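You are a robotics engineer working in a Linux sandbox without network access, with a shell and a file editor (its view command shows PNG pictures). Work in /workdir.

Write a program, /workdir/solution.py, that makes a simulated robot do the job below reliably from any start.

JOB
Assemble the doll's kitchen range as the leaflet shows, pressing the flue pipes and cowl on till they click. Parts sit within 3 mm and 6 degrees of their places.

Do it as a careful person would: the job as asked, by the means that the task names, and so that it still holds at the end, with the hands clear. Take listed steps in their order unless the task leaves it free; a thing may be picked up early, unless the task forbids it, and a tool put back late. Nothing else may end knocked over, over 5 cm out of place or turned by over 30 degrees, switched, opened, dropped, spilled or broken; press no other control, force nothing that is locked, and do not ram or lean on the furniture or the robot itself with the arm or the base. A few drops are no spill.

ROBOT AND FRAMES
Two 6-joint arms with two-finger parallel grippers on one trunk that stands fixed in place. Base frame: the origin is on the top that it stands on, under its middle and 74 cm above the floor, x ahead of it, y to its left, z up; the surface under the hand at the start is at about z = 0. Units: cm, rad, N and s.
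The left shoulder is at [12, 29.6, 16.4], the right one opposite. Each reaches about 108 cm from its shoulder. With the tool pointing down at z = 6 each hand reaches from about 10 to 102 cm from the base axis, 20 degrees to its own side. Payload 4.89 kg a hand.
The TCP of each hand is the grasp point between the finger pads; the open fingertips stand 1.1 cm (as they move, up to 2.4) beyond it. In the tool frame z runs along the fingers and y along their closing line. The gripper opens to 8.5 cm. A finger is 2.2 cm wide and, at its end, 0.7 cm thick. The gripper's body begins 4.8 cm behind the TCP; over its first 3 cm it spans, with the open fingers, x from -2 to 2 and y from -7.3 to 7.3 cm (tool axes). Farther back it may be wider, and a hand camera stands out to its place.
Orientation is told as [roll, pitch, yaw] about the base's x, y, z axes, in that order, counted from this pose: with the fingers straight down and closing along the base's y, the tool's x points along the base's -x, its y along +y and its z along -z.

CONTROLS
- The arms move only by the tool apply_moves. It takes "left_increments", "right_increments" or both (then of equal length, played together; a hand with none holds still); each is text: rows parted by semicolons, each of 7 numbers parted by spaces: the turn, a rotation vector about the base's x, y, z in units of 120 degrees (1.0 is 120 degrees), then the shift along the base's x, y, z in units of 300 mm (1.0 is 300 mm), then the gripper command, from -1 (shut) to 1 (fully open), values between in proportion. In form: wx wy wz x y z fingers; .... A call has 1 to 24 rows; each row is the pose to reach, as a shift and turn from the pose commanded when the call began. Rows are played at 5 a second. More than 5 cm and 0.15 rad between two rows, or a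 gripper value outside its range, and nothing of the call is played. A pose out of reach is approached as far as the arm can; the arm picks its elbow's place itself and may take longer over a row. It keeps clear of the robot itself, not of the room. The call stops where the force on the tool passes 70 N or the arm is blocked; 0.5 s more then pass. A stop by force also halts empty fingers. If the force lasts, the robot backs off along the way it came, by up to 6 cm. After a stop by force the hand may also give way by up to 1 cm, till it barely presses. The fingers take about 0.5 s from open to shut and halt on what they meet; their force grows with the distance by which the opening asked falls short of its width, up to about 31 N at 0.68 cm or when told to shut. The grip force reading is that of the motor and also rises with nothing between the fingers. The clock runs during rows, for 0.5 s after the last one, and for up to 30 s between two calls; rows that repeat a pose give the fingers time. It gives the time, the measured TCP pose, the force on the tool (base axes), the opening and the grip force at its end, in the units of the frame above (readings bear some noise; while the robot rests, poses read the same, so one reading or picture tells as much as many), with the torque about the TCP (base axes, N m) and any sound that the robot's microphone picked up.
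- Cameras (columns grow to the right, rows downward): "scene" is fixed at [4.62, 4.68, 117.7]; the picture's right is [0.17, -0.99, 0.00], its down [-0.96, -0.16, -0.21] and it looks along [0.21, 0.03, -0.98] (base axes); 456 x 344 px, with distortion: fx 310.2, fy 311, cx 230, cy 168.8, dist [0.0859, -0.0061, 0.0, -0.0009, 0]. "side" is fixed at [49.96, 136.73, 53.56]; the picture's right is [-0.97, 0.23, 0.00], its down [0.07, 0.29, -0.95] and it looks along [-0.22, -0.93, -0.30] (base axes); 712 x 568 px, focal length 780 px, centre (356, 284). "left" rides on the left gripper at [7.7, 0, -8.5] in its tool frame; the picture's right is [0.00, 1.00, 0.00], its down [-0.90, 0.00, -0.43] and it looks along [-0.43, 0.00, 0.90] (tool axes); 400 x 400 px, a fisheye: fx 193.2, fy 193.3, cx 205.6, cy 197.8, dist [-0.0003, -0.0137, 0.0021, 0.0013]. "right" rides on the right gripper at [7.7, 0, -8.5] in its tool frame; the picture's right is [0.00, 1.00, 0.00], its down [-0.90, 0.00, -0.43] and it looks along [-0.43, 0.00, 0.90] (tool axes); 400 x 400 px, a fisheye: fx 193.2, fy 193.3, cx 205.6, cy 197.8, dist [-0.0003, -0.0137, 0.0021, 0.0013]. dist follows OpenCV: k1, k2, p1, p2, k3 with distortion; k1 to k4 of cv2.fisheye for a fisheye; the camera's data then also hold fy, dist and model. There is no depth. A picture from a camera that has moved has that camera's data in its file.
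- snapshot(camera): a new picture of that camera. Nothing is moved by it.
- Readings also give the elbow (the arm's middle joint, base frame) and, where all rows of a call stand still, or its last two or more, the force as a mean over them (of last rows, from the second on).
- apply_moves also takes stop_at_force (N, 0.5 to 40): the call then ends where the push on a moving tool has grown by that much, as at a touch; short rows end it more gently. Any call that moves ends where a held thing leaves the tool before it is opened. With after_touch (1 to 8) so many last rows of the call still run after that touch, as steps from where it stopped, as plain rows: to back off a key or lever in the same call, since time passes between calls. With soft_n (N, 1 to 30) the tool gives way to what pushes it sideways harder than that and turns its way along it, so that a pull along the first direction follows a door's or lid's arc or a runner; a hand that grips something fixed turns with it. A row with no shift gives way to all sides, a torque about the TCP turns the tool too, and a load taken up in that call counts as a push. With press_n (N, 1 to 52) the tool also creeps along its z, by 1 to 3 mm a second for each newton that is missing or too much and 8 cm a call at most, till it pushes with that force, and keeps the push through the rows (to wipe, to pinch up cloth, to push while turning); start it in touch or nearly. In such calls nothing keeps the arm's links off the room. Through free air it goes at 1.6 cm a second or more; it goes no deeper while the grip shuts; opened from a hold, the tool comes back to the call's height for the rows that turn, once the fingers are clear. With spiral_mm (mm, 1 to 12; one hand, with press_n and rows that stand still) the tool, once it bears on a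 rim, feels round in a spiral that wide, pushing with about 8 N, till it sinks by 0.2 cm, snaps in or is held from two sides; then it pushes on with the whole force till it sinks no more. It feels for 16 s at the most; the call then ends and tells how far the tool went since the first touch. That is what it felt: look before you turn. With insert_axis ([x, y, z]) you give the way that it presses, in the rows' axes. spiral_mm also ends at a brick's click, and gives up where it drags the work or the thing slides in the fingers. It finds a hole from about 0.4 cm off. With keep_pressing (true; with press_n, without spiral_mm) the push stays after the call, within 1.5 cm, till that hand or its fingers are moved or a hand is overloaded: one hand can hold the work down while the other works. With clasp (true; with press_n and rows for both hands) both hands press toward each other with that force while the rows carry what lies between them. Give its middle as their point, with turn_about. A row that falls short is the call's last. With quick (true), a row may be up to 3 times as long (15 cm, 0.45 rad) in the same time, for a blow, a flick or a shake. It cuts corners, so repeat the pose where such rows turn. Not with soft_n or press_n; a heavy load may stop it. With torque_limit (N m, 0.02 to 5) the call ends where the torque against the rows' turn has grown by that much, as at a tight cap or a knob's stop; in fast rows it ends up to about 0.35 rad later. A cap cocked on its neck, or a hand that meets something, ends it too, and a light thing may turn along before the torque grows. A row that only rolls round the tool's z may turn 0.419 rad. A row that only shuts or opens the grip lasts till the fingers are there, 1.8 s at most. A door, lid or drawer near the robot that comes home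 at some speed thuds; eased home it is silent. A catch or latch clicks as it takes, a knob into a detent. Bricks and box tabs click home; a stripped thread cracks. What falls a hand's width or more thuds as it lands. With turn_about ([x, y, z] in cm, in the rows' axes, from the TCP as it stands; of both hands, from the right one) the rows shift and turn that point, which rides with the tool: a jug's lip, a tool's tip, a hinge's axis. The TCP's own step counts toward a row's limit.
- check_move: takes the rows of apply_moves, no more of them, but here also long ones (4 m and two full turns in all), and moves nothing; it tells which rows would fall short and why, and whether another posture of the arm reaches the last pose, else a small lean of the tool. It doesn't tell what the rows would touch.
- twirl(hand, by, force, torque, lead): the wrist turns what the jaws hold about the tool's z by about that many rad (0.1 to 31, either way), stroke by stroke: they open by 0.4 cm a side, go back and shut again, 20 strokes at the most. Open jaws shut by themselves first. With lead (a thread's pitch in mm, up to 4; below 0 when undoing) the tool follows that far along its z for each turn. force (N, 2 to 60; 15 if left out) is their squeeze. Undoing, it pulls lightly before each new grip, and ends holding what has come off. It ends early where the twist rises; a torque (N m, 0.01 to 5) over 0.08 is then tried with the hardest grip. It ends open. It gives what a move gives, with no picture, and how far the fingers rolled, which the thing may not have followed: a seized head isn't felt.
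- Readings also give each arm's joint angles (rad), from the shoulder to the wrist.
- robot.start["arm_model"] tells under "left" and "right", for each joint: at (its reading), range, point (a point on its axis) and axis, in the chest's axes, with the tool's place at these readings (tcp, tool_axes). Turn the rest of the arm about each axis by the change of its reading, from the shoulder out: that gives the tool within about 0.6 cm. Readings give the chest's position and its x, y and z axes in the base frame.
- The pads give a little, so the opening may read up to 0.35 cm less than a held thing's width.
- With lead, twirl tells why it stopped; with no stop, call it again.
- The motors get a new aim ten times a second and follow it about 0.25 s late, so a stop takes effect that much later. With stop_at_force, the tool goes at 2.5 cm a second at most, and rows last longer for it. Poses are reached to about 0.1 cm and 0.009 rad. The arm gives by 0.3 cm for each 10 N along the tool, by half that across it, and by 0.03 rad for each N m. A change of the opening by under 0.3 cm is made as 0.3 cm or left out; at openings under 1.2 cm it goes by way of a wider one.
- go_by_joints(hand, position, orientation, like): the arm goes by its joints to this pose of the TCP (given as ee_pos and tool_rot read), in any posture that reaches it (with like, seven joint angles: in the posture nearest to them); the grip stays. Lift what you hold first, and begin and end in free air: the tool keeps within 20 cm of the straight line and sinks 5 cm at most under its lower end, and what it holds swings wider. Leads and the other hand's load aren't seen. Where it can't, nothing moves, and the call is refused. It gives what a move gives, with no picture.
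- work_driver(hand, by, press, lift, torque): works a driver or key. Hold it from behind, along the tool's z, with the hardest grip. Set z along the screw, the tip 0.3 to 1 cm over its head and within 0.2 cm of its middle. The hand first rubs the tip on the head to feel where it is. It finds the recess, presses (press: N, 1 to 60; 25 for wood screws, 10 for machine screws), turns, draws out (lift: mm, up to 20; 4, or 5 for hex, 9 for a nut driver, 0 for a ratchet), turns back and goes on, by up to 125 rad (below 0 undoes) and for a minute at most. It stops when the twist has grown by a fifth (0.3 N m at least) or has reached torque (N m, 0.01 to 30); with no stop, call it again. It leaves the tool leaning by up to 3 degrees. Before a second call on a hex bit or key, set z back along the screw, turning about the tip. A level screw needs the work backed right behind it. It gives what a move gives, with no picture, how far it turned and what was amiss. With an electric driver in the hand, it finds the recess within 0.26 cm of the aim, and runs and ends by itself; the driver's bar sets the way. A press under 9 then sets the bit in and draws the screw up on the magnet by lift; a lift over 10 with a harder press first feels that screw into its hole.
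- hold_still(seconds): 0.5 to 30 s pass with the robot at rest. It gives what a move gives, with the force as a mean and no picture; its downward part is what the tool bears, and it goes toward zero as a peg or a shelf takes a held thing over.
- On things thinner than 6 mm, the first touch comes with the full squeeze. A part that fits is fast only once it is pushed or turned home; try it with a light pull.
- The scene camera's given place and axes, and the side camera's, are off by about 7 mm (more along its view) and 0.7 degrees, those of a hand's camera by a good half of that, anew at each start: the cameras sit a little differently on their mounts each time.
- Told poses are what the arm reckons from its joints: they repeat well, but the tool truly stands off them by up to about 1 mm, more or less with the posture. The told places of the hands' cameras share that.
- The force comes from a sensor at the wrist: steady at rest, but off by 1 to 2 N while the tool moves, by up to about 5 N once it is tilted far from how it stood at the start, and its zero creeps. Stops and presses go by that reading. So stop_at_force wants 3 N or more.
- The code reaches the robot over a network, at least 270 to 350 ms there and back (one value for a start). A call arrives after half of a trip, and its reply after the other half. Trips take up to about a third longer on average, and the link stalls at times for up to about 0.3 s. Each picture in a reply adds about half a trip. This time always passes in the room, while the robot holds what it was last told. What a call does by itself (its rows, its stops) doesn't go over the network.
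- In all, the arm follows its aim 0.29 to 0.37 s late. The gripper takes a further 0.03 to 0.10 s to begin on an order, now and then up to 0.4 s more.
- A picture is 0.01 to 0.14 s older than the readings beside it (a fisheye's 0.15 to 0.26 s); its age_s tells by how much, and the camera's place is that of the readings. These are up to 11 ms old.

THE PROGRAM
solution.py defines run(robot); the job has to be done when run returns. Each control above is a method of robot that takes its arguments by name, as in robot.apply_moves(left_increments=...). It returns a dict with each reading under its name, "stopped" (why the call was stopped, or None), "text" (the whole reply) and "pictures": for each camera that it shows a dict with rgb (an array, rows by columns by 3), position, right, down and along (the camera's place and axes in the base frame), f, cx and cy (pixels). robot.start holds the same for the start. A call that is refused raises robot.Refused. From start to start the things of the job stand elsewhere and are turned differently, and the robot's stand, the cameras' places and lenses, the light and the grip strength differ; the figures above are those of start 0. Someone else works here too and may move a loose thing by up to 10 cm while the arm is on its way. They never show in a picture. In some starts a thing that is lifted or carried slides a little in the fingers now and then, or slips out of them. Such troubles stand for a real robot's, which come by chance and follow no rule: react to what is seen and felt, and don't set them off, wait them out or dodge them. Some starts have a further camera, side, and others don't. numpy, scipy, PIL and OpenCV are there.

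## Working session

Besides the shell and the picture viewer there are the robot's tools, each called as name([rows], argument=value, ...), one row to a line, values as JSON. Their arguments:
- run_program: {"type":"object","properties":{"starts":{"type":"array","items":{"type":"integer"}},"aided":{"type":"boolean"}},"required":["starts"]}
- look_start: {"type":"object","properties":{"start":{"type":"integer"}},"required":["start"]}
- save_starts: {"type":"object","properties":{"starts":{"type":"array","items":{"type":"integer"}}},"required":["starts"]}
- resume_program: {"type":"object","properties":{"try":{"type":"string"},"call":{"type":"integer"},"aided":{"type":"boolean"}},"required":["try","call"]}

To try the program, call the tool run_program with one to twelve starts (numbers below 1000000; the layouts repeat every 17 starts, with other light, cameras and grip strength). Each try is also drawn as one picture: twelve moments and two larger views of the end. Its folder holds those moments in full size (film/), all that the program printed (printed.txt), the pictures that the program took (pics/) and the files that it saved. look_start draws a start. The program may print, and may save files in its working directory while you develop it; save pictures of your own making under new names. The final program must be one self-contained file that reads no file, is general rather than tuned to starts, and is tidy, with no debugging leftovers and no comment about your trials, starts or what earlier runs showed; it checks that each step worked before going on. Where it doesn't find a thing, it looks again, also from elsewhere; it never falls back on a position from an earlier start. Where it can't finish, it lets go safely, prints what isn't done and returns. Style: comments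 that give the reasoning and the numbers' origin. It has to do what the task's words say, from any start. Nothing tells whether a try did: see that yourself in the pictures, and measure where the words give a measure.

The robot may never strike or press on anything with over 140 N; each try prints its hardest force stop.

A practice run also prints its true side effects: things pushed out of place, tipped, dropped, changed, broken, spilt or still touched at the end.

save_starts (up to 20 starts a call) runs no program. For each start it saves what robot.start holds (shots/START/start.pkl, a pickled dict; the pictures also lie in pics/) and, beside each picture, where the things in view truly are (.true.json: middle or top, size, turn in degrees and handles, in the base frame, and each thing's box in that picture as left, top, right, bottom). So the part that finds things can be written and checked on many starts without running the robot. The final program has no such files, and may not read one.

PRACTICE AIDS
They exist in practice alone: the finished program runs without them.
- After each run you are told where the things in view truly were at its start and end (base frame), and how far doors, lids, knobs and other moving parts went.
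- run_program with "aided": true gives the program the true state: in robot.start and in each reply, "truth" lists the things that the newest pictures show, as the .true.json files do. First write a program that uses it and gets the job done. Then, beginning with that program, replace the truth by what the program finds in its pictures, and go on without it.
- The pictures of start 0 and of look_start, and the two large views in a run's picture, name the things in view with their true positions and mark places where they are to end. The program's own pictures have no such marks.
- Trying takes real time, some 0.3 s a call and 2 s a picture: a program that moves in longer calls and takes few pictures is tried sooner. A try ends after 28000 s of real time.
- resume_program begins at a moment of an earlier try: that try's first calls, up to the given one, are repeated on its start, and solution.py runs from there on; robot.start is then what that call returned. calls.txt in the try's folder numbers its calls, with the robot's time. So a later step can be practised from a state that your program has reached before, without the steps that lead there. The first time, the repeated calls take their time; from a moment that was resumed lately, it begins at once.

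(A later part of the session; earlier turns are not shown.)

run_program(starts=[68,71,75,70,73,80,69,76,74,72,78,77], aided=true)

```text
start 68: the program ran to its end; ended at 59 s after 55 calls; force stops 0; side effects: none; picture: runs/017_start68/film.png
truly, at the start (base frame, cm): fire grate middle [18.4, 20.5, 1.6], turned 178.0 degrees; glowing coal heap middle [22.4, 37.9, 1.8], turned -165.0 degrees; loaf tin middle [2.7, 26.9, 1.1], turned 163.0 degrees; ash pan middle [28.0, 25.8, 1.8], turned 50.0 degrees; fire door panel middle [38.4, 39.8, 1.3], turned -114.0 degrees; oven door panel middle [37.0, 32.0, 3.7], turned -90.0 degrees; hob plate middle [39.1, 19.5, 1.9], turned -90.0 degrees; hotplate cover middle [10.4, -16.1, 1.1], turned 139.0 degrees; stew pot middle [23.2, -30.3, 2.2], turned 165.0 degrees; stew pot lid middle [9.9, 10.8, 1.0], turned -76.0 degrees; tiny kettle middle [43.6, 5.9, 3.0], turned -128.0 degrees; long flue pipe middle [38.9, -2.9, 1.7], turned -162.0 degrees; brass flue pipe middle [34.6, -16.3, 1.7], turned -116.0 degrees; flue cowl middle [41.4, -13.8, 2.0], turned -12.0 degrees; range leaflet middle [61.4, 2.4, 13.3], turned -90.0 degrees; beige project board middle [33.5, 7.0, 1.1], turned -90.0 degrees
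truly, at the end (base frame, cm): fire grate middle [18.4, 20.5, 1.6], turned 178.0 degrees; glowing coal heap middle [22.4, 37.9, 1.8], turned -165.0 degrees; loaf tin middle [2.7, 26.9, 1.1], turned 163.0 degrees; ash pan middle [28.0, 25.8, 1.8], turned 50.0 degrees; fire door panel middle [38.4, 39.8, 1.3], turned -114.0 degrees; oven door panel middle [37.0, 32.0, 3.7], turned -90.0 degrees; hob plate middle [39.1, 19.5, 1.9], turned -90.0 degrees; hotplate cover middle [10.4, -16.1, 1.1], turned 139.0 degrees; stew pot middle [23.2, -30.3, 2.2], turned 165.0 degrees; stew pot lid middle [9.9, 10.8, 1.0], turned -76.0 degrees; tiny kettle middle [43.6, 5.9, 3.0], turned -128.0 degrees; long flue pipe middle [38.9, -2.9, 1.7], turned -162.0 degrees; brass flue pipe middle [34.6, -16.3, 1.7], turned -116.0 degrees; flue cowl middle [41.4, -13.8, 2.0], turned -12.0 degrees; range body middle [24.3, 7.0, 5.1], turned -90.0 degrees; beige project board middle [33.5, 7.0, 1.1], turned -90.0 degrees
brate
    for picture in self.look([arm], apply(world.range, 7 * Z), 16, toward)]
                   ~~~~~~~~~^^^^^^^^^^^^^^^^^^^^^^^^^^^^^^^^^^^^^^^^^^^^^^
  File "solution.py", line 1735, in look
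    self.use(arm)
    ~~~~~~~~^^^^^
  File "solution.py", line 1715, in use
    self.park(arm.other)
    ~~~~~~~~~^^^^^^^^^^^
  File "solution.py", line 1711, in park
    self.travel(arm, arm.parked)
    ~~~~~~~~~~~^^^^^^^^^^^^^^^^^
  File "solution.py", line 1706, in travel
    raise Trouble(f"no free way was found for the {arm.name} arm")
<run_path>.Trouble: no free way was found for the left arm

start 71: the program ran to its end; ended at 61 s after 55 calls; force stops 0; side effects: none; picture: runs/017_start71/film.png
truly, at the start (base frame, cm): fire grate middle [12.0, 24.6, 0.7], turned 39.0 degrees; glowing coal heap middle [21.7, 47.9, 0.9], turned -129.0 degrees; loaf tin middle [9.4, 16.9, 1.1], turned 34.0 degrees; ash pan middle [37.8, -5.3, 1.8], turned 45.0 degrees; fire door panel middle [41.3, 32.9, 1.3], turned -165.0 degrees; oven door panel middle [37.0, 32.0, 3.7], turned -90.0 degrees; hob plate middle [38.9, 13.8, 1.9], turned -15.0 degrees; hotplate cover middle [18.5, -23.6, 2.0], turned 37.0 degrees; stew pot middle [19.5, -33.1, 1.7], turned -56.0 degrees; stew pot lid middle [25.8, -16.5, 1.9], turned 34.0 degrees; tiny kettle middle [44.8, 3.7, 3.0], turned -111.0 degrees; long flue pipe middle [43.7, -14.6, 1.7], turned 84.0 degrees; brass flue pipe middle [39.2, -21.1, 1.7], turned 153.0 degrees; flue cowl middle [45.6, -2.1, 2.0], turned 99.0 degrees; range leaflet middle [61.0, 8.4, 13.3], turned -92.0 degrees; beige project board middle [33.5, 7.0, 1.1], turned -90.0 degrees
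truly, at the end (base frame, cm): fire grate middle [12.0, 24.6, 0.7], turned 39.0 degrees; glowing coal heap middle [21.7, 47.9, 0.9], turned -129.0 degrees; loaf tin middle [9.4, 16.9, 1.1], turned 34.0 degrees; ash pan middle [37.8, -5.3, 1.8], turned 45.0 degrees; fire door panel middle [41.3, 32.9, 1.3], turned -165.0 degrees; oven door panel middle [37.0, 32.0, 3.7], turned -90.0 degrees; hob plate middle [38.9, 13.8, 1.9], turned -15.0 degrees; hotplate cover middle [18.5, -23.6, 2.0], turned 37.0 degrees; stew pot middle [19.5, -33.1, 1.7], turned -56.0 degrees; stew pot lid middle [25.8, -16.5, 1.9], turned 34.0 degrees; tiny kettle middle [44.8, 3.7, 3.0], turned -111.0 degrees; long flue pipe middle [43.7, -14.6, 1.7], turned 84.0 degrees; brass flue pipe middle [39.2, -21.1, 1.7], turned 153.0 degrees; flue cowl middle [45.6, -2.1, 2.0], turned 99.0 degrees; range body middle [24.3, 7.0, 5.1], turned -90.0 degrees; beige project board middle [33.5, 7.0, 1.1], turned -90.0 degrees
brate
    for picture in self.look([arm], apply(world.range, 7 * Z), 16, toward)]
                   ~~~~~~~~~^^^^^^^^^^^^^^^^^^^^^^^^^^^^^^^^^^^^^^^^^^^^^^
  File "solution.py", line 1735, in look
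    self.use(arm)
    ~~~~~~~~^^^^^
  File "solution.py", line 1715, in use
    self.park(arm.other)
    ~~~~~~~~~^^^^^^^^^^^
  File "solution.py", line 1711, in park
    self.travel(arm, arm.parked)
    ~~~~~~~~~~~^^^^^^^^^^^^^^^^^
  File "solution.py", line 1706, in travel
    raise Trouble(f"no free way was found for the {arm.name} arm")
<run_path>.Trouble: no free way was found for the left arm

start 75: the program ran to its end; ended at 61 s after 54 calls; force stops 0; side effects: none; picture: runs/017_start75/film.png
truly, at the start (base frame, cm): fire grate middle [16.0, 31.5, 1.2], turned -32.0 degrees; glowing coal heap middle [24.1, 9.9, 1.8], turned 85.0 degrees; loaf tin middle [14.5, 11.7, 1.2], turned -68.0 degrees; ash pan middle [36.4, 4.2, 1.8], turned 112.0 degrees; fire door panel middle [36.0, 30.0, 1.3], turned 50.0 degrees; oven door panel middle [37.0, 22.0, 3.7], turned -90.0 degrees; hob plate middle [41.3, -6.7, 1.9], turned 31.0 degrees; hotplate cover middle [8.4, 0.6, 1.1], turned 120.0 degrees; stew pot middle [24.6, -15.6, 2.2], turned -24.0 degrees; stew pot lid middle [19.2, -32.1, 1.9], turned 47.0 degrees; tiny kettle middle [36.6, -16.4, 3.0], turned -101.0 degrees; long flue pipe middle [33.1, -24.1, 1.7], turned 134.0 degrees; brass flue pipe middle [36.6, -36.2, 1.7], turned 161.0 degrees; flue cowl middle [43.2, -15.9, 2.0], turned -173.0 degrees; range leaflet middle [60.2, -3.0, 13.3], turned -90.0 degrees; beige project board middle [33.5, -3.0, 1.1], turned -90.0 degrees
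truly, at the end (base frame, cm): fire grate middle [16.0, 31.5, 1.2], turned -32.0 degrees; glowing coal heap middle [24.1, 9.9, 1.8], turned 85.0 degrees; loaf tin middle [14.5, 11.7, 1.2], turned -68.0 degrees; ash pan middle [36.4, 4.2, 1.8], turned 112.0 degrees; fire door panel middle [36.0, 30.0, 1.3], turned 50.0 degrees; oven door panel middle [37.0, 22.0, 3.7], turned -90.0 degrees; hob plate middle [41.3, -6.7, 1.9], turned 31.0 degrees; hotplate cover middle [8.4, 0.6, 1.1], turned 120.0 degrees; stew pot middle [24.6, -15.6, 2.2], turned -24.0 degrees; stew pot lid middle [19.2, -32.1, 1.9], turned 47.0 degrees; tiny kettle middle [36.6, -16.4, 3.0], turned -101.0 degrees; long flue pipe middle [33.1, -24.1, 1.7], turned 134.0 degrees; brass flue pipe middle [36.6, -36.2, 1.7], turned 161.0 degrees; flue cowl middle [43.2, -15.9, 2.0], turned -173.0 degrees; range body middle [24.3, -3.0, 5.1], turned -90.0 degrees; beige project board middle [33.5, -3.0, 1.1], turned -90.0 degrees
brate
    for picture in self.look([arm], apply(world.range, 7 * Z), 16, toward)]
                   ~~~~~~~~~^^^^^^^^^^^^^^^^^^^^^^^^^^^^^^^^^^^^^^^^^^^^^^
  File "solution.py", line 1735, in look
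    self.use(arm)
    ~~~~~~~~^^^^^
  File "solution.py", line 1715, in use
    self.park(arm.other)
    ~~~~~~~~~^^^^^^^^^^^
  File "solution.py", line 1711, in park
    self.travel(arm, arm.parked)
    ~~~~~~~~~~~^^^^^^^^^^^^^^^^^
  File "solution.py", line 1706, in travel
    raise Trouble(f"no free way was found for the {arm.name} arm")
<run_path>.Trouble: no free way was found for the left arm

start 70: the program ran to its end; ended at 60 s after 56 calls; force stops 0; side effects: none; picture: runs/017_start70/film.png
truly, at the start (base frame, cm): fire grate middle [3.8, 16.7, 0.7], turned 1.0 degrees; glowing coal heap middle [3.7, 27.9, 0.9], turned -34.0 degrees; loaf tin middle [25.6, 43.1, 2.0], turned 144.0 degrees; ash pan middle [33.4, -7.0, 1.8], turned 134.0 degrees; fire door panel middle [41.3, 35.0, 1.3], turned -123.0 degrees; oven door panel middle [37.0, 32.0, 3.7], turned -90.0 degrees; hob plate middle [39.2, 5.5, 1.9], turned -98.0 degrees; hotplate cover middle [11.0, -3.6, 1.1], turned -121.0 degrees; stew pot middle [4.4, -26.6, 1.3], turned 98.0 degrees; stew pot lid middle [25.6, -6.1, 1.9], turned 165.0 degrees; tiny kettle middle [46.4, -14.3, 3.0], turned 171.0 degrees; long flue pipe middle [45.8, -3.9, 1.7], turned -123.0 degrees; brass flue pipe middle [36.5, -23.5, 1.7], turned 126.0 degrees; flue cowl middle [39.2, -13.6, 2.0], turned -95.0 degrees; range leaflet middle [60.5, 9.8, 13.3], turned -92.0 degrees; beige project board middle [33.5, 7.0, 1.1], turned -90.0 degrees
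truly, at the end (base frame, cm): fire grate middle [3.8, 16.7, 0.7], turned 1.0 degrees; glowing coal heap middle [3.7, 27.9, 0.9], turned -34.0 degrees; loaf tin middle [25.6, 43.1, 2.0], turned 144.0 degrees; ash pan middle [33.4, -7.0, 1.8], turned 134.0 degrees; fire door panel middle [41.3, 35.0, 1.3], turned -123.0 degrees; oven door panel middle [37.0, 32.0, 3.7], turned -90.0 degrees; hob plate middle [39.2, 5.5, 1.9], turned -98.0 degrees; hotplate cover middle [11.0, -3.6, 1.1], turned -121.0 degrees; stew pot middle [4.4, -26.6, 1.3], turned 98.0 degrees; stew pot lid middle [25.6, -6.1, 1.9], turned 165.0 degrees; tiny kettle middle [46.4, -14.3, 3.0], turned 171.0 degrees; long flue pipe middle [45.8, -3.9, 1.7], turned -123.0 degrees; brass flue pipe middle [36.5, -23.5, 1.7], turned 126.0 degrees; flue cowl middle [39.2, -13.6, 2.0], turned -95.0 degrees; range body middle [24.3, 7.0, 5.1], turned -90.0 degrees; beige project board middle [33.5, 7.0, 1.1], turned -90.0 degrees
brate
    for picture in self.look([arm], apply(world.range, 7 * Z), 16, toward)]
                   ~~~~~~~~~^^^^^^^^^^^^^^^^^^^^^^^^^^^^^^^^^^^^^^^^^^^^^^
  File "solution.py", line 1735, in look
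    self.use(arm)
    ~~~~~~~~^^^^^
  File "solution.py", line 1715, in use
    self.park(arm.other)
    ~~~~~~~~~^^^^^^^^^^^
  File "solution.py", line 1711, in park
    self.travel(arm, arm.parked)
    ~~~~~~~~~~~^^^^^^^^^^^^^^^^^
  File "solution.py", line 1706, in travel
    raise Trouble(f"no free way was found for the {arm.name} arm")
<run_path>.Trouble: no free way was found for the left arm

start 73: the program ran to its end; ended at 64 s after 55 calls; force stops 0; side effects: none; picture: runs/017_start73/film.png
truly, at the start (base frame, cm): fire grate middle [9.6, 8.1, 0.7], turned -73.0 degrees; glowing coal heap middle [27.3, 29.9, 1.8], turned 82.0 degrees; loaf tin middle [20.6, 31.9, 2.0], turned -25.0 degrees; ash pan middle [39.3, -5.2, 1.8], turned -55.0 degrees; fire door panel middle [31.2, 26.2, 1.3], turned -158.0 degrees; oven door panel middle [37.0, 22.0, 3.7], turned -90.0 degrees; hob plate middle [43.6, 12.8, 1.9], turned 97.0 degrees; hotplate cover middle [11.2, -13.5, 1.1], turned -179.0 degrees; stew pot middle [24.2, -27.2, 2.2], turned 149.0 degrees; stew pot lid middle [5.4, -9.7, 1.0], turned 0.0 degrees; tiny kettle middle [32.8, -13.7, 3.0], turned 94.0 degrees; long flue pipe middle [41.4, -23.5, 1.7], turned 130.0 degrees; brass flue pipe middle [42.0, -27.1, 1.7], turned -167.0 degrees; flue cowl middle [46.1, -7.7, 2.0], turned 135.0 degrees; range leaflet middle [60.2, 1.8, 13.3], turned -89.0 degrees; beige project board middle [33.5, -3.0, 1.1], turned -90.0 degrees
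truly, at the end (base frame, cm): fire grate middle [9.6, 8.1, 0.7], turned -73.0 degrees; glowing coal heap middle [27.3, 29.9, 1.8], turned 82.0 degrees; loaf tin middle [20.6, 31.9, 2.0], turned -25.0 degrees; ash pan middle [39.3, -5.2, 1.8], turned -55.0 degrees; fire door panel middle [31.2, 26.2, 1.3], turned -158.0 degrees; oven door panel middle [37.0, 22.0, 3.7], turned -90.0 degrees; hob plate middle [43.6, 12.8, 1.9], turned 97.0 degrees; hotplate cover middle [11.2, -13.5, 1.1], turned -179.0 degrees; stew pot middle [24.2, -27.2, 2.2], turned 149.0 degrees; stew pot lid middle [5.4, -9.7, 1.0], turned 0.0 degrees; tiny kettle middle [32.8, -13.7, 3.0], turned 94.0 degrees; long flue pipe middle [41.4, -23.5, 1.7], turned 130.0 degrees; brass flue pipe middle [42.0, -27.1, 1.7], turned -167.0 degrees; flue cowl middle [46.1, -7.7, 2.0], turned 135.0 degrees; range body middle [24.3, -3.0, 5.1], turned -90.0 degrees; beige project board middle [33.5, -3.0, 1.1], turned -90.0 degrees
brate
    for picture in self.look([arm], apply(world.range, 7 * Z), 16, toward)]
                   ~~~~~~~~~^^^^^^^^^^^^^^^^^^^^^^^^^^^^^^^^^^^^^^^^^^^^^^
  File "solution.py", line 1735, in look
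    self.use(arm)
    ~~~~~~~~^^^^^
  File "solution.py", line 1715, in use
    self.park(arm.other)
    ~~~~~~~~~^^^^^^^^^^^
  File "solution.py", line 1711, in park
    self.travel(arm, arm.parked)
    ~~~~~~~~~~~^^^^^^^^^^^^^^^^^
  File "solution.py", line 1706, in travel
    raise Trouble(f"no free way was found for the {arm.name} arm")
<run_path>.Trouble: no free way was found for the left arm

start 80: the program ran to its end; ended at 61 s after 54 calls; force stops 0; side effects: none; picture: runs/017_start80/film.png
truly, at the start (base frame, cm): fire grate middle [19.9, 33.8, 1.6], turned -123.0 degrees; glowing coal heap middle [25.4, 23.3, 1.8], turned 151.0 degrees; loaf tin middle [19.1, 24.9, 2.0], turned -4.0 degrees; ash pan middle [30.1, 12.0, 1.8], turned -90.0 degrees; fire door panel middle [41.7, 24.5, 1.3], turned -115.0 degrees; oven door panel middle [37.0, 22.0, 3.7], turned -90.0 degrees; hob plate middle [39.1, 9.5, 1.9], turned -90.0 degrees; hotplate cover middle [13.9, -7.1, 1.1], turned 97.0 degrees; stew pot middle [12.7, -16.3, 1.3], turned -41.0 degrees; stew pot lid middle [21.2, -27.1, 1.9], turned -25.0 degrees; tiny kettle middle [36.9, -2.7, 3.0], turned 87.0 degrees; long flue pipe middle [31.8, -10.0, 1.7], turned 149.0 degrees; brass flue pipe middle [27.4, -29.1, 1.7], turned 100.0 degrees; flue cowl middle [39.9, -14.4, 2.0], turned 138.0 degrees; range leaflet middle [61.4, -4.3, 13.3], turned -90.0 degrees; beige project board middle [33.5, -3.0, 1.1], turned -90.0 degrees
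truly, at the end (base frame, cm): fire grate middle [19.9, 33.8, 1.6], turned -123.0 degrees; glowing coal heap middle [25.4, 23.3, 1.8], turned 151.0 degrees; loaf tin middle [19.1, 24.9, 2.0], turned -4.0 degrees; ash pan middle [30.1, 12.0, 1.8], turned -90.0 degrees; fire door panel middle [41.7, 24.5, 1.3], turned -115.0 degrees; oven door panel middle [37.0, 22.0, 3.7], turned -90.0 degrees; hob plate middle [39.1, 9.5, 1.9], turned -90.0 degrees; hotplate cover middle [13.9, -7.1, 1.1], turned 97.0 degrees; stew pot middle [12.7, -16.3, 1.3], turned -41.0 degrees; stew pot lid middle [21.2, -27.1, 1.9], turned -25.0 degrees; tiny kettle middle [36.9, -2.7, 3.0], turned 87.0 degrees; long flue pipe middle [31.8, -10.0, 1.7], turned 149.0 degrees; brass flue pipe middle [27.4, -29.1, 1.7], turned 100.0 degrees; flue cowl middle [39.9, -14.4, 2.0], turned 138.0 degrees; range body middle [24.3, -3.0, 5.1], turned -90.0 degrees; beige project board middle [33.5, -3.0, 1.1], turned -90.0 degrees
brate
    for picture in self.look([arm], apply(world.range, 7 * Z), 16, toward)]
                   ~~~~~~~~~^^^^^^^^^^^^^^^^^^^^^^^^^^^^^^^^^^^^^^^^^^^^^^
  File "solution.py", line 1735, in look
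    self.use(arm)
    ~~~~~~~~^^^^^
  File "solution.py", line 1715, in use
    self.park(arm.other)
    ~~~~~~~~~^^^^^^^^^^^
  File "solution.py", line 1711, in park
    self.travel(arm, arm.parked)
    ~~~~~~~~~~~^^^^^^^^^^^^^^^^^
  File "solution.py", line 1706, in travel
    raise Trouble(f"no free way was found for the {arm.name} arm")
<run_path>.Trouble: no free way was found for the left arm

start 69: the program ran to its end; ended at 64 s after 55 calls; force stops 0; side effects: none; picture: runs/017_start69/film.png
truly, at the start (base frame, cm): fire grate middle [17.6, 17.1, 1.6], turned -61.0 degrees; glowing coal heap middle [18.5, 31.2, 1.8], turned -117.0 degrees; loaf tin middle [24.5, 19.7, 2.0], turned -163.0 degrees; ash pan middle [37.0, 0.8, 1.8], turned -28.0 degrees; fire door panel middle [44.5, 23.3, 1.3], turned 32.0 degrees; oven door panel middle [37.0, 27.0, 3.7], turned -90.0 degrees; hob plate middle [39.1, 14.5, 1.9], turned -90.0 degrees; hotplate cover middle [8.9, 8.5, 1.1], turned 109.0 degrees; stew pot middle [24.2, -24.1, 2.2], turned -55.0 degrees; stew pot lid middle [16.1, -30.9, 1.2], turned 63.0 degrees; tiny kettle middle [27.6, -18.5, 3.0], turned 19.0 degrees; long flue pipe middle [44.0, -8.9, 1.7], turned -144.0 degrees; brass flue pipe middle [33.4, -22.6, 1.7], turned 138.0 degrees; flue cowl middle [43.5, -2.9, 2.0], turned 80.0 degrees; range leaflet middle [61.5, 6.0, 13.3], turned -90.0 degrees; beige project board middle [33.5, 2.0, 1.1], turned -90.0 degrees
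truly, at the end (base frame, cm): fire grate middle [17.6, 17.1, 1.6], turned -61.0 degrees; glowing coal heap middle [18.5, 31.2, 1.8], turned -117.0 degrees; loaf tin middle [24.5, 19.7, 2.0], turned -163.0 degrees; ash pan middle [37.0, 0.8, 1.8], turned -28.0 degrees; fire door panel middle [44.5, 23.3, 1.3], turned 32.0 degrees; oven door panel middle [37.0, 27.0, 3.7], turned -90.0 degrees; hob plate middle [39.1, 14.5, 1.9], turned -90.0 degrees; hotplate cover middle [8.9, 8.5, 1.1], turned 109.0 degrees; stew pot middle [24.2, -24.1, 2.2], turned -55.0 degrees; stew pot lid middle [16.1, -30.9, 1.2], turned 63.0 degrees; tiny kettle middle [27.6, -18.5, 3.0], turned 19.0 degrees; long flue pipe middle [44.0, -8.9, 1.7], turned -144.0 degrees; brass flue pipe middle [33.4, -22.6, 1.7], turned 138.0 degrees; flue cowl middle [43.5, -2.9, 2.0], turned 80.0 degrees; range body middle [24.2, 2.0, 5.1], turned -90.0 degrees; beige project board middle [33.5, 2.0, 1.1], turned -90.0 degrees
brate
    for picture in self.look([arm], apply(world.range, 7 * Z), 16, toward)]
                   ~~~~~~~~~^^^^^^^^^^^^^^^^^^^^^^^^^^^^^^^^^^^^^^^^^^^^^^
  File "solution.py", line 1735, in look
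    self.use(arm)
    ~~~~~~~~^^^^^
  File "solution.py", line 1715, in use
    self.park(arm.other)
    ~~~~~~~~~^^^^^^^^^^^
  File "solution.py", line 1711, in park
    self.travel(arm, arm.parked)
    ~~~~~~~~~~~^^^^^^^^^^^^^^^^^
  File "solution.py", line 1706, in travel
    raise Trouble(f"no free way was found for the {arm.name} arm")
<run_path>.Trouble: no free way was found for the left arm

start 76: the program ran to its end; ended at 931 s after 436 calls; force stops 0; side effects: none; picture: runs/017_start76/film.png
truly, at the start (base frame, cm): fire grate middle [16.2, 20.1, 1.3], turned 128.0 degrees; glowing coal heap middle [18.1, 25.9, 1.8], turned 179.0 degrees; loaf tin middle [27.2, 22.6, 2.0], turned -55.0 degrees; ash pan middle [28.5, 4.1, 1.8], turned 115.0 degrees; fire door panel middle [32.6, 15.7, 1.3], turned 121.0 degrees; oven door panel middle [37.0, 12.0, 3.7], turned -90.0 degrees; hob plate middle [40.2, -6.7, 1.9], turned 93.0 degrees; hotplate cover middle [7.0, -13.2, 1.1], turned 131.0 degrees; stew pot middle [20.0, -31.9, 2.2], turned -46.0 degrees; stew pot lid middle [13.0, -19.3, 1.0], turned -15.0 degrees; tiny kettle middle [29.6, -32.7, 3.0], turned 8.0 degrees; long flue pipe middle [38.0, -26.8, 1.7], turned 132.0 degrees; brass flue pipe middle [38.2, -47.5, 1.7], turned 114.0 degrees; flue cowl middle [46.4, -17.5, 2.0], turned 113.0 degrees; range leaflet middle [60.4, -16.8, 13.3], turned -92.0 degrees; beige project board middle [33.5, -13.0, 1.1], turned -90.0 degrees
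truly, at the end (base frame, cm): fire grate middle [16.2, 20.1, 1.3], turned 128.0 degrees; glowing coal heap middle [18.1, 25.9, 1.8], turned 179.0 degrees; loaf tin middle [27.2, 22.6, 2.0], turned -55.0 degrees; ash pan middle [28.5, 4.1, 1.8], turned 115.0 degrees; fire door panel middle [32.6, 15.7, 1.3], turned 121.0 degrees; oven door panel middle [37.0, 12.0, 3.7], turned -90.0 degrees; hob plate middle [25.2, -12.9, 9.8], turned -90.0 degrees; hotplate cover middle [7.0, -13.2, 1.1], turned 131.0 degrees; stew pot middle [20.0, -31.9, 2.2], turned -46.0 degrees; stew pot lid middle [13.0, -19.3, 1.0], turned -15.0 degrees; tiny kettle middle [29.6, -32.7, 3.0], turned 8.0 degrees; long flue pipe middle [27.1, -12.9, 13.0], turned -48.0 degrees; brass flue pipe middle [38.2, -47.5, 1.7], turned 114.0 degrees; flue cowl middle [46.4, -17.5, 2.0], turned 113.0 degrees
FAILED brass pipe Trouble('no free way was found for the right arm')

start 74: the program ran to its end; ended at 60 s after 55 calls; force stops 0; side effects: none; picture: runs/017_start74/film.png
truly, at the start (base frame, cm): fire grate middle [22.6, 41.5, 1.6], turned -24.0 degrees; glowing coal heap middle [24.8, 34.4, 1.8], turned -156.0 degrees; loaf tin middle [1.9, 29.9, 1.1], turned -71.0 degrees; ash pan middle [33.0, 6.7, 1.8], turned 173.0 degrees; fire door panel middle [44.4, 31.8, 1.3], turned -80.0 degrees; oven door panel middle [37.0, 32.0, 3.7], turned -90.0 degrees; hob plate middle [44.0, 17.5, 1.9], turned -99.0 degrees; hotplate cover middle [3.1, -14.3, 1.1], turned -128.0 degrees; stew pot middle [18.3, -16.5, 2.2], turned -34.0 degrees; stew pot lid middle [16.6, -6.1, 1.5], turned -85.0 degrees; tiny kettle middle [45.7, -12.9, 3.0], turned -29.0 degrees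; long flue pipe middle [27.8, -8.3, 1.7], turned -162.0 degrees; brass flue pipe middle [35.7, -20.6, 1.7], turned -124.0 degrees; flue cowl middle [43.5, -4.8, 2.0], turned -13.0 degrees; range leaflet middle [60.4, 5.9, 13.3], turned -90.0 degrees; beige project board middle [33.5, 7.0, 1.1], turned -90.0 degrees
truly, at the end (base frame, cm): fire grate middle [22.6, 41.5, 1.6], turned -24.0 degrees; glowing coal heap middle [24.8, 34.4, 1.8], turned -156.0 degrees; loaf tin middle [1.9, 29.9, 1.1], turned -71.0 degrees; ash pan middle [33.0, 6.7, 1.8], turned 173.0 degrees; fire door panel middle [44.4, 31.8, 1.3], turned -80.0 degrees; oven door panel middle [37.0, 32.0, 3.7], turned -90.0 degrees; hob plate middle [44.0, 17.5, 1.9], turned -99.0 degrees; hotplate cover middle [3.1, -14.3, 1.1], turned -128.0 degrees; stew pot middle [18.3, -16.5, 2.2], turned -34.0 degrees; stew pot lid middle [16.6, -6.1, 1.5], turned -85.0 degrees; tiny kettle middle [45.7, -12.9, 3.0], turned -29.0 degrees; long flue pipe middle [27.8, -8.3, 1.7], turned -162.0 degrees; brass flue pipe middle [35.7, -20.6, 1.7], turned -124.0 degrees; flue cowl middle [43.5, -4.8, 2.0], turned -13.0 degrees; range body middle [24.3, 7.0, 5.1], turned -90.0 degrees; beige project board middle [33.5, 7.0, 1.1], turned -90.0 degrees
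brate
    for picture in self.look([arm], apply(world.range, 7 * Z), 16, toward)]
                   ~~~~~~~~~^^^^^^^^^^^^^^^^^^^^^^^^^^^^^^^^^^^^^^^^^^^^^^
  File "solution.py", line 1735, in look
    self.use(arm)
    ~~~~~~~~^^^^^
  File "solution.py", line 1715, in use
    self.park(arm.other)
    ~~~~~~~~~^^^^^^^^^^^
  File "solution.py", line 1711, in park
    self.travel(arm, arm.parked)
    ~~~~~~~~~~~^^^^^^^^^^^^^^^^^
  File "solution.py", line 1706, in travel
    raise Trouble(f"no free way was found for the {arm.name} arm")
<run_path>.Trouble: no free way was found for the left arm

start 72: the program ran to its end; ended at 59 s after 54 calls; force stops 0; side effects: none; picture: runs/017_start72/film.png
truly, at the start (base frame, cm): fire grate middle [12.8, 8.5, 0.7], turned 136.0 degrees; glowing coal heap middle [7.3, 24.0, 0.9], turned -34.0 degrees; loaf tin middle [18.8, 43.9, 2.0], turned 61.0 degrees; ash pan middle [37.2, -5.2, 1.8], turned -101.0 degrees; fire door panel middle [42.0, 36.7, 1.3], turned -18.0 degrees; oven door panel middle [37.0, 32.0, 3.7], turned -90.0 degrees; hob plate middle [45.6, 10.4, 1.9], turned 92.0 degrees; hotplate cover middle [21.6, -33.2, 1.5], turned -21.0 degrees; stew pot middle [22.5, -6.1, 2.2], turned 8.0 degrees; stew pot lid middle [4.7, -21.1, 1.0], turned -165.0 degrees; tiny kettle middle [47.0, -6.9, 3.0], turned 84.0 degrees; long flue pipe middle [39.1, 6.9, 1.7], turned 160.0 degrees; brass flue pipe middle [39.3, -20.8, 1.7], turned -116.0 degrees; flue cowl middle [28.7, -14.3, 2.0], turned 175.0 degrees; range leaflet middle [60.7, 6.9, 13.3], turned -91.0 degrees; beige project board middle [33.5, 7.0, 1.1], turned -90.0 degrees
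truly, at the end (base frame, cm): fire grate middle [12.8, 8.5, 0.7], turned 136.0 degrees; glowing coal heap middle [7.3, 24.0, 0.9], turned -34.0 degrees; loaf tin middle [18.8, 43.9, 2.0], turned 61.0 degrees; ash pan middle [37.2, -5.2, 1.8], turned -101.0 degrees; fire door panel middle [42.0, 36.7, 1.3], turned -18.0 degrees; oven door panel middle [37.0, 32.0, 3.7], turned -90.0 degrees; hob plate middle [45.6, 10.4, 1.9], turned 92.0 degrees; hotplate cover middle [21.6, -33.2, 1.5], turned -21.0 degrees; stew pot middle [22.5, -6.1, 2.2], turned 8.0 degrees; stew pot lid middle [4.7, -21.1, 1.0], turned -165.0 degrees; tiny kettle middle [47.0, -6.9, 3.0], turned 84.0 degrees; long flue pipe middle [39.1, 6.9, 1.7], turned 160.0 degrees; brass flue pipe middle [39.3, -20.8, 1.7], turned -116.0 degrees; flue cowl middle [28.7, -14.3, 2.0], turned 175.0 degrees; range body middle [24.3, 7.0, 5.1], turned -90.0 degrees; beige project board middle [33.5, 7.0, 1.1], turned -90.0 degrees
brate
    for picture in self.look([arm], apply(world.range, 7 * Z), 16, toward)]
                   ~~~~~~~~~^^^^^^^^^^^^^^^^^^^^^^^^^^^^^^^^^^^^^^^^^^^^^^
  File "solution.py", line 1735, in look
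    self.use(arm)
    ~~~~~~~~^^^^^
  File "solution.py", line 1715, in use
    self.park(arm.other)
    ~~~~~~~~~^^^^^^^^^^^
  File "solution.py", line 1711, in park
    self.travel(arm, arm.parked)
    ~~~~~~~~~~~^^^^^^^^^^^^^^^^^
  File "solution.py", line 1706, in travel
    raise Trouble(f"no free way was found for the {arm.name} arm")
<run_path>.Trouble: no free way was found for the left arm

start 78: the program ran to its end; ended at 64 s after 55 calls; force stops 0; side effects: none; picture: runs/017_start78/film.png
truly, at the start (base frame, cm): fire grate middle [11.0, 11.6, 0.7], turned 104.0 degrees; glowing coal heap middle [6.2, 24.6, 0.9], turned 39.0 degrees; loaf tin middle [20.1, 36.3, 2.0], turned -166.0 degrees; ash pan middle [38.8, 23.7, 1.8], turned 90.0 degrees; fire door panel middle [46.2, 31.8, 1.3], turned 67.0 degrees; oven door panel middle [37.0, 32.0, 3.7], turned -90.0 degrees; hob plate middle [41.4, 1.1, 1.9], turned -64.0 degrees; hotplate cover middle [23.0, -11.6, 2.0], turned 8.0 degrees; stew pot middle [21.3, -30.1, 2.2], turned -105.0 degrees; stew pot lid middle [12.4, -5.5, 1.0], turned 55.0 degrees; tiny kettle middle [43.1, -14.9, 3.0], turned 7.0 degrees; long flue pipe middle [45.8, -10.1, 1.7], turned -139.0 degrees; brass flue pipe middle [36.6, -19.7, 1.7], turned 139.0 degrees; flue cowl middle [32.9, 13.3, 2.0], turned -7.0 degrees; range leaflet middle [60.9, 4.9, 13.3], turned -90.0 degrees; beige project board middle [33.5, 7.0, 1.1], turned -90.0 degrees
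truly, at the end (base frame, cm): fire grate middle [11.0, 11.6, 0.7], turned 104.0 degrees; glowing coal heap middle [6.2, 24.6, 0.9], turned 39.0 degrees; loaf tin middle [20.1, 36.3, 2.0], turned -166.0 degrees; ash pan middle [38.8, 23.7, 1.8], turned 90.0 degrees; fire door panel middle [46.2, 31.8, 1.3], turned 67.0 degrees; oven door panel middle [37.0, 32.0, 3.7], turned -90.0 degrees; hob plate middle [41.4, 1.1, 1.9], turned -64.0 degrees; hotplate cover middle [23.0, -11.6, 2.0], turned 8.0 degrees; stew pot middle [21.3, -30.1, 2.2], turned -105.0 degrees; stew pot lid middle [12.4, -5.5, 1.0], turned 55.0 degrees; tiny kettle middle [43.1, -14.9, 3.0], turned 7.0 degrees; long flue pipe middle [45.8, -10.1, 1.7], turned -139.0 degrees; brass flue pipe middle [36.6, -19.7, 1.7], turned 139.0 degrees; flue cowl middle [32.9, 13.3, 2.0], turned -7.0 degrees; range body middle [24.3, 7.0, 5.1], turned -90.0 degrees; beige project board middle [33.5, 7.0, 1.1], turned -90.0 degrees
brate
    for picture in self.look([arm], apply(world.range, 7 * Z), 16, toward)]
                   ~~~~~~~~~^^^^^^^^^^^^^^^^^^^^^^^^^^^^^^^^^^^^^^^^^^^^^^
  File "solution.py", line 1735, in look
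    self.use(arm)
    ~~~~~~~~^^^^^
  File "solution.py", line 1715, in use
    self.park(arm.other)
    ~~~~~~~~~^^^^^^^^^^^
  File "solution.py", line 1711, in park
    self.travel(arm, arm.parked)
    ~~~~~~~~~~~^^^^^^^^^^^^^^^^^
  File "solution.py", line 1706, in travel
    raise Trouble(f"no free way was found for the {arm.name} arm")
<run_path>.Trouble: no free way was found for the left arm

start 77: the program ran to its end; ended at 66 s after 57 calls; force stops 0; side effects: none; picture: runs/017_start77/film.png
truly, at the start (base frame, cm): fire grate middle [20.1, 37.2, 1.3], turned 139.0 degrees; glowing coal heap middle [16.3, 11.1, 1.3], turned 99.0 degrees; loaf tin middle [8.8, -0.1, 1.1], turned -140.0 degrees; ash pan middle [34.0, 13.6, 1.8], turned -52.0 degrees; fire door panel middle [27.0, 26.5, 1.3], turned -108.0 degrees; oven door panel middle [37.0, 22.0, 3.7], turned -90.0 degrees; hob plate middle [40.8, 1.6, 1.9], turned 4.0 degrees; hotplate cover middle [21.8, -23.5, 2.0], turned -70.0 degrees; stew pot middle [13.5, -18.3, 1.3], turned 127.0 degrees; stew pot lid middle [14.6, -28.4, 1.0], turned 106.0 degrees; tiny kettle middle [40.1, -21.2, 3.0], turned -149.0 degrees; long flue pipe middle [46.7, -10.8, 1.7], turned 90.0 degrees; brass flue pipe middle [28.7, -28.6, 1.7], turned -140.0 degrees; flue cowl middle [46.9, -6.8, 2.0], turned -23.0 degrees; range leaflet middle [60.4, -4.3, 13.3], turned -91.0 degrees
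truly, at the end (base frame, cm): fire grate middle [20.1, 37.2, 1.3], turned 139.0 degrees; glowing coal heap middle [16.3, 11.1, 1.3], turned 99.0 degrees; loaf tin middle [8.8, -0.1, 1.1], turned -140.0 degrees; ash pan middle [34.0, 13.6, 1.8], turned -52.0 degrees; fire door panel middle [27.0, 26.5, 1.3], turned -108.0 degrees; oven door panel middle [37.0, 22.0, 3.7], turned -90.0 degrees; hob plate middle [40.8, 1.6, 1.9], turned 4.0 degrees; hotplate cover middle [21.8, -23.5, 2.0], turned -70.0 degrees; stew pot middle [13.5, -18.3, 1.3], turned 127.0 degrees; stew pot lid middle [14.6, -28.4, 1.0], turned 106.0 degrees; tiny kettle middle [40.1, -21.2, 3.0], turned -149.0 degrees; long flue pipe middle [46.7, -10.8, 1.7], turned 90.0 degrees; brass flue pipe middle [28.7, -28.6, 1.7], turned -140.0 degrees; flue cowl middle [46.9, -6.8, 2.0], turned -23.0 degrees; range body middle [24.3, -3.0, 5.1], turned -90.0 degrees; beige project board middle [33.5, -3.0, 1.1], turned -90.0 degrees
brate
    for picture in self.look([arm], apply(world.range, 7 * Z), 16, toward)]
                   ~~~~~~~~~^^^^^^^^^^^^^^^^^^^^^^^^^^^^^^^^^^^^^^^^^^^^^^
  File "solution.py", line 1735, in look
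    self.use(arm)
    ~~~~~~~~^^^^^
  File "solution.py", line 1715, in use
    self.park(arm.other)
    ~~~~~~~~~^^^^^^^^^^^
  File "solution.py", line 1711, in park
    self.travel(arm, arm.parked)
    ~~~~~~~~~~~^^^^^^^^^^^^^^^^^
  File "solution.py", line 1706, in travel
    raise Trouble(f"no free way was found for the {arm.name} arm")
<run_path>.Trouble: no free way was found for the left arm
```

```bash
cd /workdir; head -12 runs/017_start68/log.txt | cut -c1-330; grep -c CANNOT runs/017_start*/log.txt | tr '\n' ' '; grep CANNOT runs/017_start76/log.txt | cut -c1-260 | head -8
```

```text
  50 p11 c39 calibrated left 0.76 5 (25.18 6.98 0.89)
  50 p11 c40 CANNOT left hand would fall short: row 17 (row 17: joint 6 at its end (1 is at the shoulder); short by 4.2 cm and 3.281 rad; another posture of the arm reaches the last pose)
  50 p11 c41 CANNOT left hand would fall short: row 18 (row 18: joint 6 at its end (1 is at the shoulder); short by 4.2 cm and 3.281 rad; another posture of the arm reaches the last pose)
  50 p11 c42 CANNOT left hand would fall short: row 18 (row 18: joint 6 at its end (1 is at the shoulder); short by 4.2 cm and 3.281 rad; another posture of the arm reaches the last pose)
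  50 p11 c43 CANNOT left hand would fall short: row 18 (row 18: joint 6 at its end (1 is at the shoulder); short by 4.4 cm and 3.264 rad; another posture of the arm reaches the last pose)
  50 p11 c44 CANNOT left hand would fall short: row 17 (row 17: joint 6 at its end (1 is at the shoulder); short by 4.2 cm and 3.281 rad; another posture of the arm reaches the last pose)
  50 p11 c45 CANNOT left hand would fall short: row 18 (row 18: joint 6 at its end (1 is at the shoulder); short by 4.2 cm and 3.281 rad; another posture of the arm reaches the last pose)
  50 p11 c46 CANNOT left hand would fall short: row 12 (row 12: joint 6 at its end (1 is at the shoulder); short by 6.2 cm and 3.211 rad; another posture of the arm reaches the last pose)
  50 p11 c47 CANNOT left hand would fall short: row 12 (row 12: joint 6 at its end (1 is at the shoulder); short by 6.6 cm and 3.211 rad; another posture of the arm reaches the last pose)
  50 p11 c48 CANNOT left hand would fall short: row 17 (row 17: joint 6 at its end (1 is at the shoulder); short by 4.3 cm and 3.264 rad; another posture of the arm reaches the last pose)
  50 p11 c49 CANNOT left hand would fall short: row 18 (row 18: joint 6 at its end (1 is at the shoulder); short by 4.2 cm and 3.281 rad; another posture of the arm reaches the last pose)
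  50 p11 c50 CANNOT left hand would fall short: row 12 (row 12: joint 6 at its end (1 is at the shoulder); short by 6.3 cm and 3.211 rad; another posture of the arm reaches the last pose)
runs/017_start68/log.txt:16 runs/017_start69/log.txt:16 runs/017_start70/log.txt:16 runs/017_start71/log.txt:16 runs/017_start72/log.txt:16 runs/017_start73/log.txt:16 runs/017_start74/log.txt:16 runs/017_start75/log.txt:16 runs/017_start76/log.txt:97 runs/017_start77/log.txt:16 runs/017_start78/log.txt:16 runs/017_start80/log.txt:16  181 p26 c103 CANNOT right hand would fall short: row 16, 17 (row 16: joint 6 at its end (1 is at the shoulder); short by 0.2 cm and 1.047 rad; another posture of the arm reaches the last pose)
 181 p26 c104 CANNOT right hand would fall short: row 16, 17, 18 (row 16: joint 6 at its end (1 is at the shoulder); short by 0.2 cm and 1.082 rad; another posture of the arm reaches the last pose)
 181 p26 c105 CANNOT right hand would fall short: row 16, 17, 18 (row 16: joint 6 at its end (1 is at the shoulder); short by 0.2 cm and 1.047 rad; another posture of the arm reaches the last pose)
 181 p26 c106 CANNOT right hand would fall short: row 17, 18, 19, 20 (row 17: joint 6 at its end (1 is at the shoulder); short by 0.2 cm and 1.082 rad; another posture of the arm reaches the last pose)
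 181 p26 c107 CANNOT right hand would fall short: row 15, 16, 17 (row 15: joint 6 at its end (1 is at the shoulder); short by 0.2 cm and 1.082 rad; another posture of the arm reaches the last pose)
 181 p26 c108 CANNOT right hand would fall short: row 16, 17, 18 (row 16: joint 6 at its end (1 is at the shoulder); short by 0.2 cm and 1.047 rad; another posture of the arm reaches the last pose)
 181 p26 c109 CANNOT right hand would fall short: row 16, 17, 18, 19 (row 16: joint 6 at its end (1 is at the shoulder); short by 0.2 cm and 1.082 rad; another posture of the arm reaches the last pose)
 181 p26 c110 CANNOT right hand would fall short: row 16, 17, 18, 19 (row 16: joint 6 at its end (1 is at the shoulder); short by 0.2 cm and 1.047 rad; another posture of the arm reaches the last pose)
```

```bash
cd /workdir && grep -v CANNOT runs/017_start76/log.txt | cut -c1-200 | head -90
```

```text
  55 p11 c41 calibrated left 0.77 5 (25.19 -12.96 0.89)
 100 p16 c63 calibrated right 0.73 5 (25.22 -13.01 0.87)
 126 p23 c84 found ()
 160 p24 c87 inspect hob 0.52 (0.07 0.82)
 160 p24 c87 move hob right True (0 0 0.85) 1.00 0.86 0.00
 165 p25 c92 hover 0.74 0.66 [0.11 0.05 0.05|0.2 0.4 -0.4]
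 177 p25 c98 down False [-0.03 0.06 0.00|0.2 0.1 0.1] (-0.10 0.20 0.10)
 178 p25 c99 shut 5.81 5.80 (0.30 0.20 -0.20)
 181 p26 c102    TRUTH held (0.00 0.02 0.02) tool (-0.02 -0.00 -0.02) tilt 0 0
 181 p26 c102 load 0.86 [0.00 -0.01 0.01|0.2 0.0 -0.0] 0.87 [0.00 -0.02 0.03|0.2 -0.0 -0.0] 
 181 p26 c118 trouble no free way was found for the right arm
 199 p26 c125 set down True [0.03 -0.02 0.04|0.1 0.2 -0.5] (-0.10 -0.10 -2.00)
 209 p27 c132 inspect hob 0.52 (0.07 0.40)
 209 p27 c132 move hob right True (0 0 0.85) 1.00 0.79 0.00
 219 p28 c138 hover 0.85 0.79 [0.04 0.03 0.03|0.0 0.1 -0.3]
 230 p28 c144 down False [-0.05 -0.04 -0.03|-0.1 0.0 0.2] (-0.50 0.30 0.10)
 232 p28 c145 shut 5.81 5.80 (-0.70 -0.50 0.40)
 235 p29 c148    TRUTH held (-0.08 0.03 -0.00) tool (0.03 -0.08 -0.00) tilt 0 1
 235 p29 c148 load 0.86 [0.00 -0.02 0.01|-0.1 0.2 -0.0] 0.86 [0.00 -0.02 0.01|-0.1 0.1 -0.0] 
 244 p30 c152    TRUTH held (-0.06 -0.01 -0.03) tool (0.01 0.06 0.03) tilt 0 0
 244 p30 c152 load 0.80 [-0.00 0.02 -0.00|0.2 -0.3 -0.1] 0.80 [-0.00 0.03 -0.00|0.2 -0.3 -0.0] 
 244 p30 c152 range 0.83 [0.00 -0.03 0.02|-0.0 0.0 0.0]
 253 p30 c157 probe (0.00 0.00 0.00) True -0.01 [-0.04 0.04 -0.03|0.2 0.4 -0.0] [0.02 0.04 -0.01|0.2 0.4 -0.0] (-0.20 0.30 -2.00) 5.81
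 266 p32 c167    TRUTH seat (0.02 0.04 -0.01) yaw -90.00 tilt 0
 266 p32 c167 range 0.71 [-0.02 0.03 -0.06|-0.0 0.0 0.0]
 266 p32 c167 check hob 0.79 [-0.00 -0.00 -0.00|0.0 0.1 0.0] 0.79 [-0.00 -0.00 -0.00|0.1 0.2 0.0]
 266 p32 c167 DONE hob 140.10
 270 p33 c170 inspect long pipe 0.76 (0.03 0.37)
 270 p33 c170 move long pipe right False (0 0 3.40) 0.39 0.06 0.12
 276 p33 c188 trouble no free way was found for the right arm
 284 p34 c191 inspect long pipe 0.77 (0.01 0.16)
 284 p34 c191 move long pipe right False (0 0 3.40) 0.39 0.07 0.12
 290 p34 c209 trouble no free way was found for the right arm
 298 p35 c212 inspect long pipe 0.76 (0.01 0.12)
 298 p35 c212 move long pipe left False (0 0 3.40) 0.39 0.11 0.12
 328 p36 c222 hover 0.91 0.77 [0.02 0.04 0.01|0.1 -0.1 0.2]
 340 p36 c228 down False [0.03 -0.06 0.02|-0.0 -0.1 -0.2] (-0.50 0.40 0.10)
 341 p36 c229 shut 1.49 1.50 (-0.50 0.30 0.10)
 344 p37 c232    TRUTH held (0.02 -0.07 0.01) tool (0.03 -0.06 -0.01) tilt 90 90
 344 p37 c232 load 0.93 [-0.00 -0.01 0.03|-0.1 0.1 0.1] 0.93 [-0.01 -0.02 0.06|-0.3 0.3 0.1] 
 352 p38 c236    TRUTH held (0.01 0.00 -0.03) tool (0.01 0.00 0.03) tilt 89 90
 352 p38 c236 load 0.90 [-0.00 0.00 0.02|0.2 -0.2 0.0] 0.90 [0.01 0.01 0.05|0.3 -0.3 0.0] 
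 362 p38 c241 set down True [0.02 -0.00 0.04|-0.2 0.1 -0.2] (-0.40 0.00 0.60)
 372 p39 c250 inspect long pipe 0.73 (0.06 0.14)
 372 p39 c250 move long pipe left True (0 0 3.40) 1.39 45.26 45.00
 376 p40 c253 hover 0.92 0.63 [-0.03 -0.02 0.00|0.0 -0.0 -0.3]
 387 p40 c259 down False [-0.03 -0.03 -0.03|-0.2 0.0 0.4] (-1.10 -2.40 1.60)
 389 p40 c260 shut 1.49 1.50 (-1.10 -2.10 2.20)
 391 p41 c263    TRUTH held (0.05 -0.03 -0.02) tool (0.02 0.06 -0.00) tilt 90 90
 391 p41 c263 load 0.72 [0.01 0.01 0.03|-0.4 0.4 -0.1] 0.76 [0.05 0.05 -0.26|5.5 -5.4 0.0] 
 398 p42 c266    TRUTH held (-0.06 -0.03 -0.00) tool (-0.00 -0.07 0.00) tilt 1 0
 398 p42 c266 load 0.51 [0.01 -0.02 -0.00|-0.0 0.1 0.0] 0.63 [0.06 -0.09 -1.85|-11.7 -6.7 -0.0] 
 398 p42 c266 range 0.83 [-0.03 0.02 -0.05|-0.0 -0.0 0.0]
 398 p42 c266 host 0.77 [0.05 0.01 -0.01|-0.0 -0.0 0.3]
 407 p42 c271 probe (0.00 0.00 0.00) True 0.83 [0.05 -0.02 0.08|0.1 -0.0 0.1] [-0.02 0.02 0.83|0.1 -0.0 0.1] (-0.30 -0.70 -0.10) 1.49
 411 p42 c273 leant True 0.16 (-0.50 -0.30 1.20)
 412 p42 c274 press 0.02 (-0.10 0.10 5.10) 0 1.49
 414 p42 c275 press 0.04 (-0.50 0.40 10.20) 0 1.49
 415 p42 c276 press 0.05 (-0.60 -1.40 13.20) 0 1.49
 417 p42 c277 SOUND (heard: snap)
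 417 p42 c277 press 0.28 (-1.70 0.50 13.80) 1 1.49
 436 p44 c291    TRUTH seat (-0.04 0.09 0.05) yaw -48.00 tilt 0
 436 p44 c291 range 0.76 [0.02 0.03 -0.08|-0.0 -0.0 -0.2]
 436 p44 c291 check long pipe 0.78 [-0.06 0.06 0.05|-0.0 0.1 -0.0] 0.77 [-0.08 0.05 0.11|-0.1 0.1 -0.0]
 436 p44 c291 DONE long pipe 170.40
 443 p45 c294 inspect brass pipe 0.74 (0.04 0.54)
 443 p45 c294 move brass pipe right False (0 0 1.90) 0.37 0.07 0.25
 448 p45 c296 trouble no free way was found for the left arm
 480 p46 c299 inspect brass pipe 0.74 (0.03 0.43)
 480 p46 c299 move brass pipe right False (0 0 1.90) 0.37 0.08 0.25
 485 p46 c301 trouble no free way was found for the left arm
 517 p47 c304 inspect brass pipe 0.74 (0.03 0.62)
 517 p47 c304 move brass pipe right False (0 0 1.90) 0.37 0.04 0.25
 524 p47 c306 trouble no free way was found for the left arm
 556 p48 c309 inspect brass pipe 0.74 (0.03 0.04)
 556 p48 c309 move brass pipe right False (0 0 1.90) 0.37 0.02 0.25
 564 p48 c311 trouble no free way was found for the left arm
 596 p49 c314 inspect brass pipe 0.73 (0.01 0.20)
 596 p49 c314 move brass pipe right False (0 0 1.00) 0.53 0.10 0.25
 605 p49 c316 trouble no free way was found for the left arm
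 637 p50 c319 inspect brass pipe 0.72 (0.02 0.32)
 637 p50 c319 move brass pipe right False (0 0 1.00) 0.53 0.02 0.25
 647 p50 c321 trouble no free way was found for the left arm
 679 p51 c324 inspect brass pipe 0.73 (0.03 0.19)
 679 p51 c324 move brass pipe right False (0 0 1.90) 0.67 0.05 0.25
 687 p51 c326 trouble no free way was found for the left arm
 719 p52 c329 inspect brass pipe 0.74 (0.01 0.17)
 719 p52 c329 move brass pipe right False (0 0 1.90) 0.67 0.09 0.25
 729 p52 c331 trouble no free way was found for the left arm
 761 p53 c334 inspect brass pipe 0.75 (0.06 0.36)
```

```bash
cd /workdir && tail -n1 runs/017_start76/log.txt runs/017_start68/log.txt; ls -la --time-style=full-iso runs/017_start76/solution.py runs/017_start76/log.txt runs/017_start68/log.txt | cut -c30-; grep CANNOT runs/017_start76/log.txt | grep -v "joint 6" | cut -c1-250 | head; grep -c "left hand" runs/017_start76/log.txt; grep -n "4[48][0-9] p4" runs/017_start76/log.txt | cut -c1-200 | head
```

```text
==> runs/017_start76/log.txt <==
 930 p60 c436 end; cpu 494.08

==> runs/017_start68/log.txt <==
  50 p11 c55 end; cpu 6.07
36 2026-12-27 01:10:09.509935431 +0000 runs/017_start68/log.txt
60 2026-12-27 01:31:53.965990450 +0000 runs/017_start76/log.txt
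61 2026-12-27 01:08:14.559334164 +0000 runs/017_start76/solution.py
 432 p43 c288 CANNOT left hand would fall short: row 4, 5, 6, 7, 8, 9, 10, 11, 12, 13, 14, 15 (row 4: the arm would meet the other arm; short by 0.6 cm and 0.035 rad; another posture of the arm reaches the last pose)
1
115: 443 p45 c294 inspect brass pipe 0.74 (0.04 0.54)
116: 443 p45 c294 move brass pipe right False (0 0 1.90) 0.37 0.07 0.25
117: 448 p45 c296 trouble no free way was found for the left arm
118: 480 p46 c299 inspect brass pipe 0.74 (0.03 0.43)
119: 480 p46 c299 move brass pipe right False (0 0 1.90) 0.37 0.08 0.25
120: 485 p46 c301 trouble no free way was found for the left arm
```

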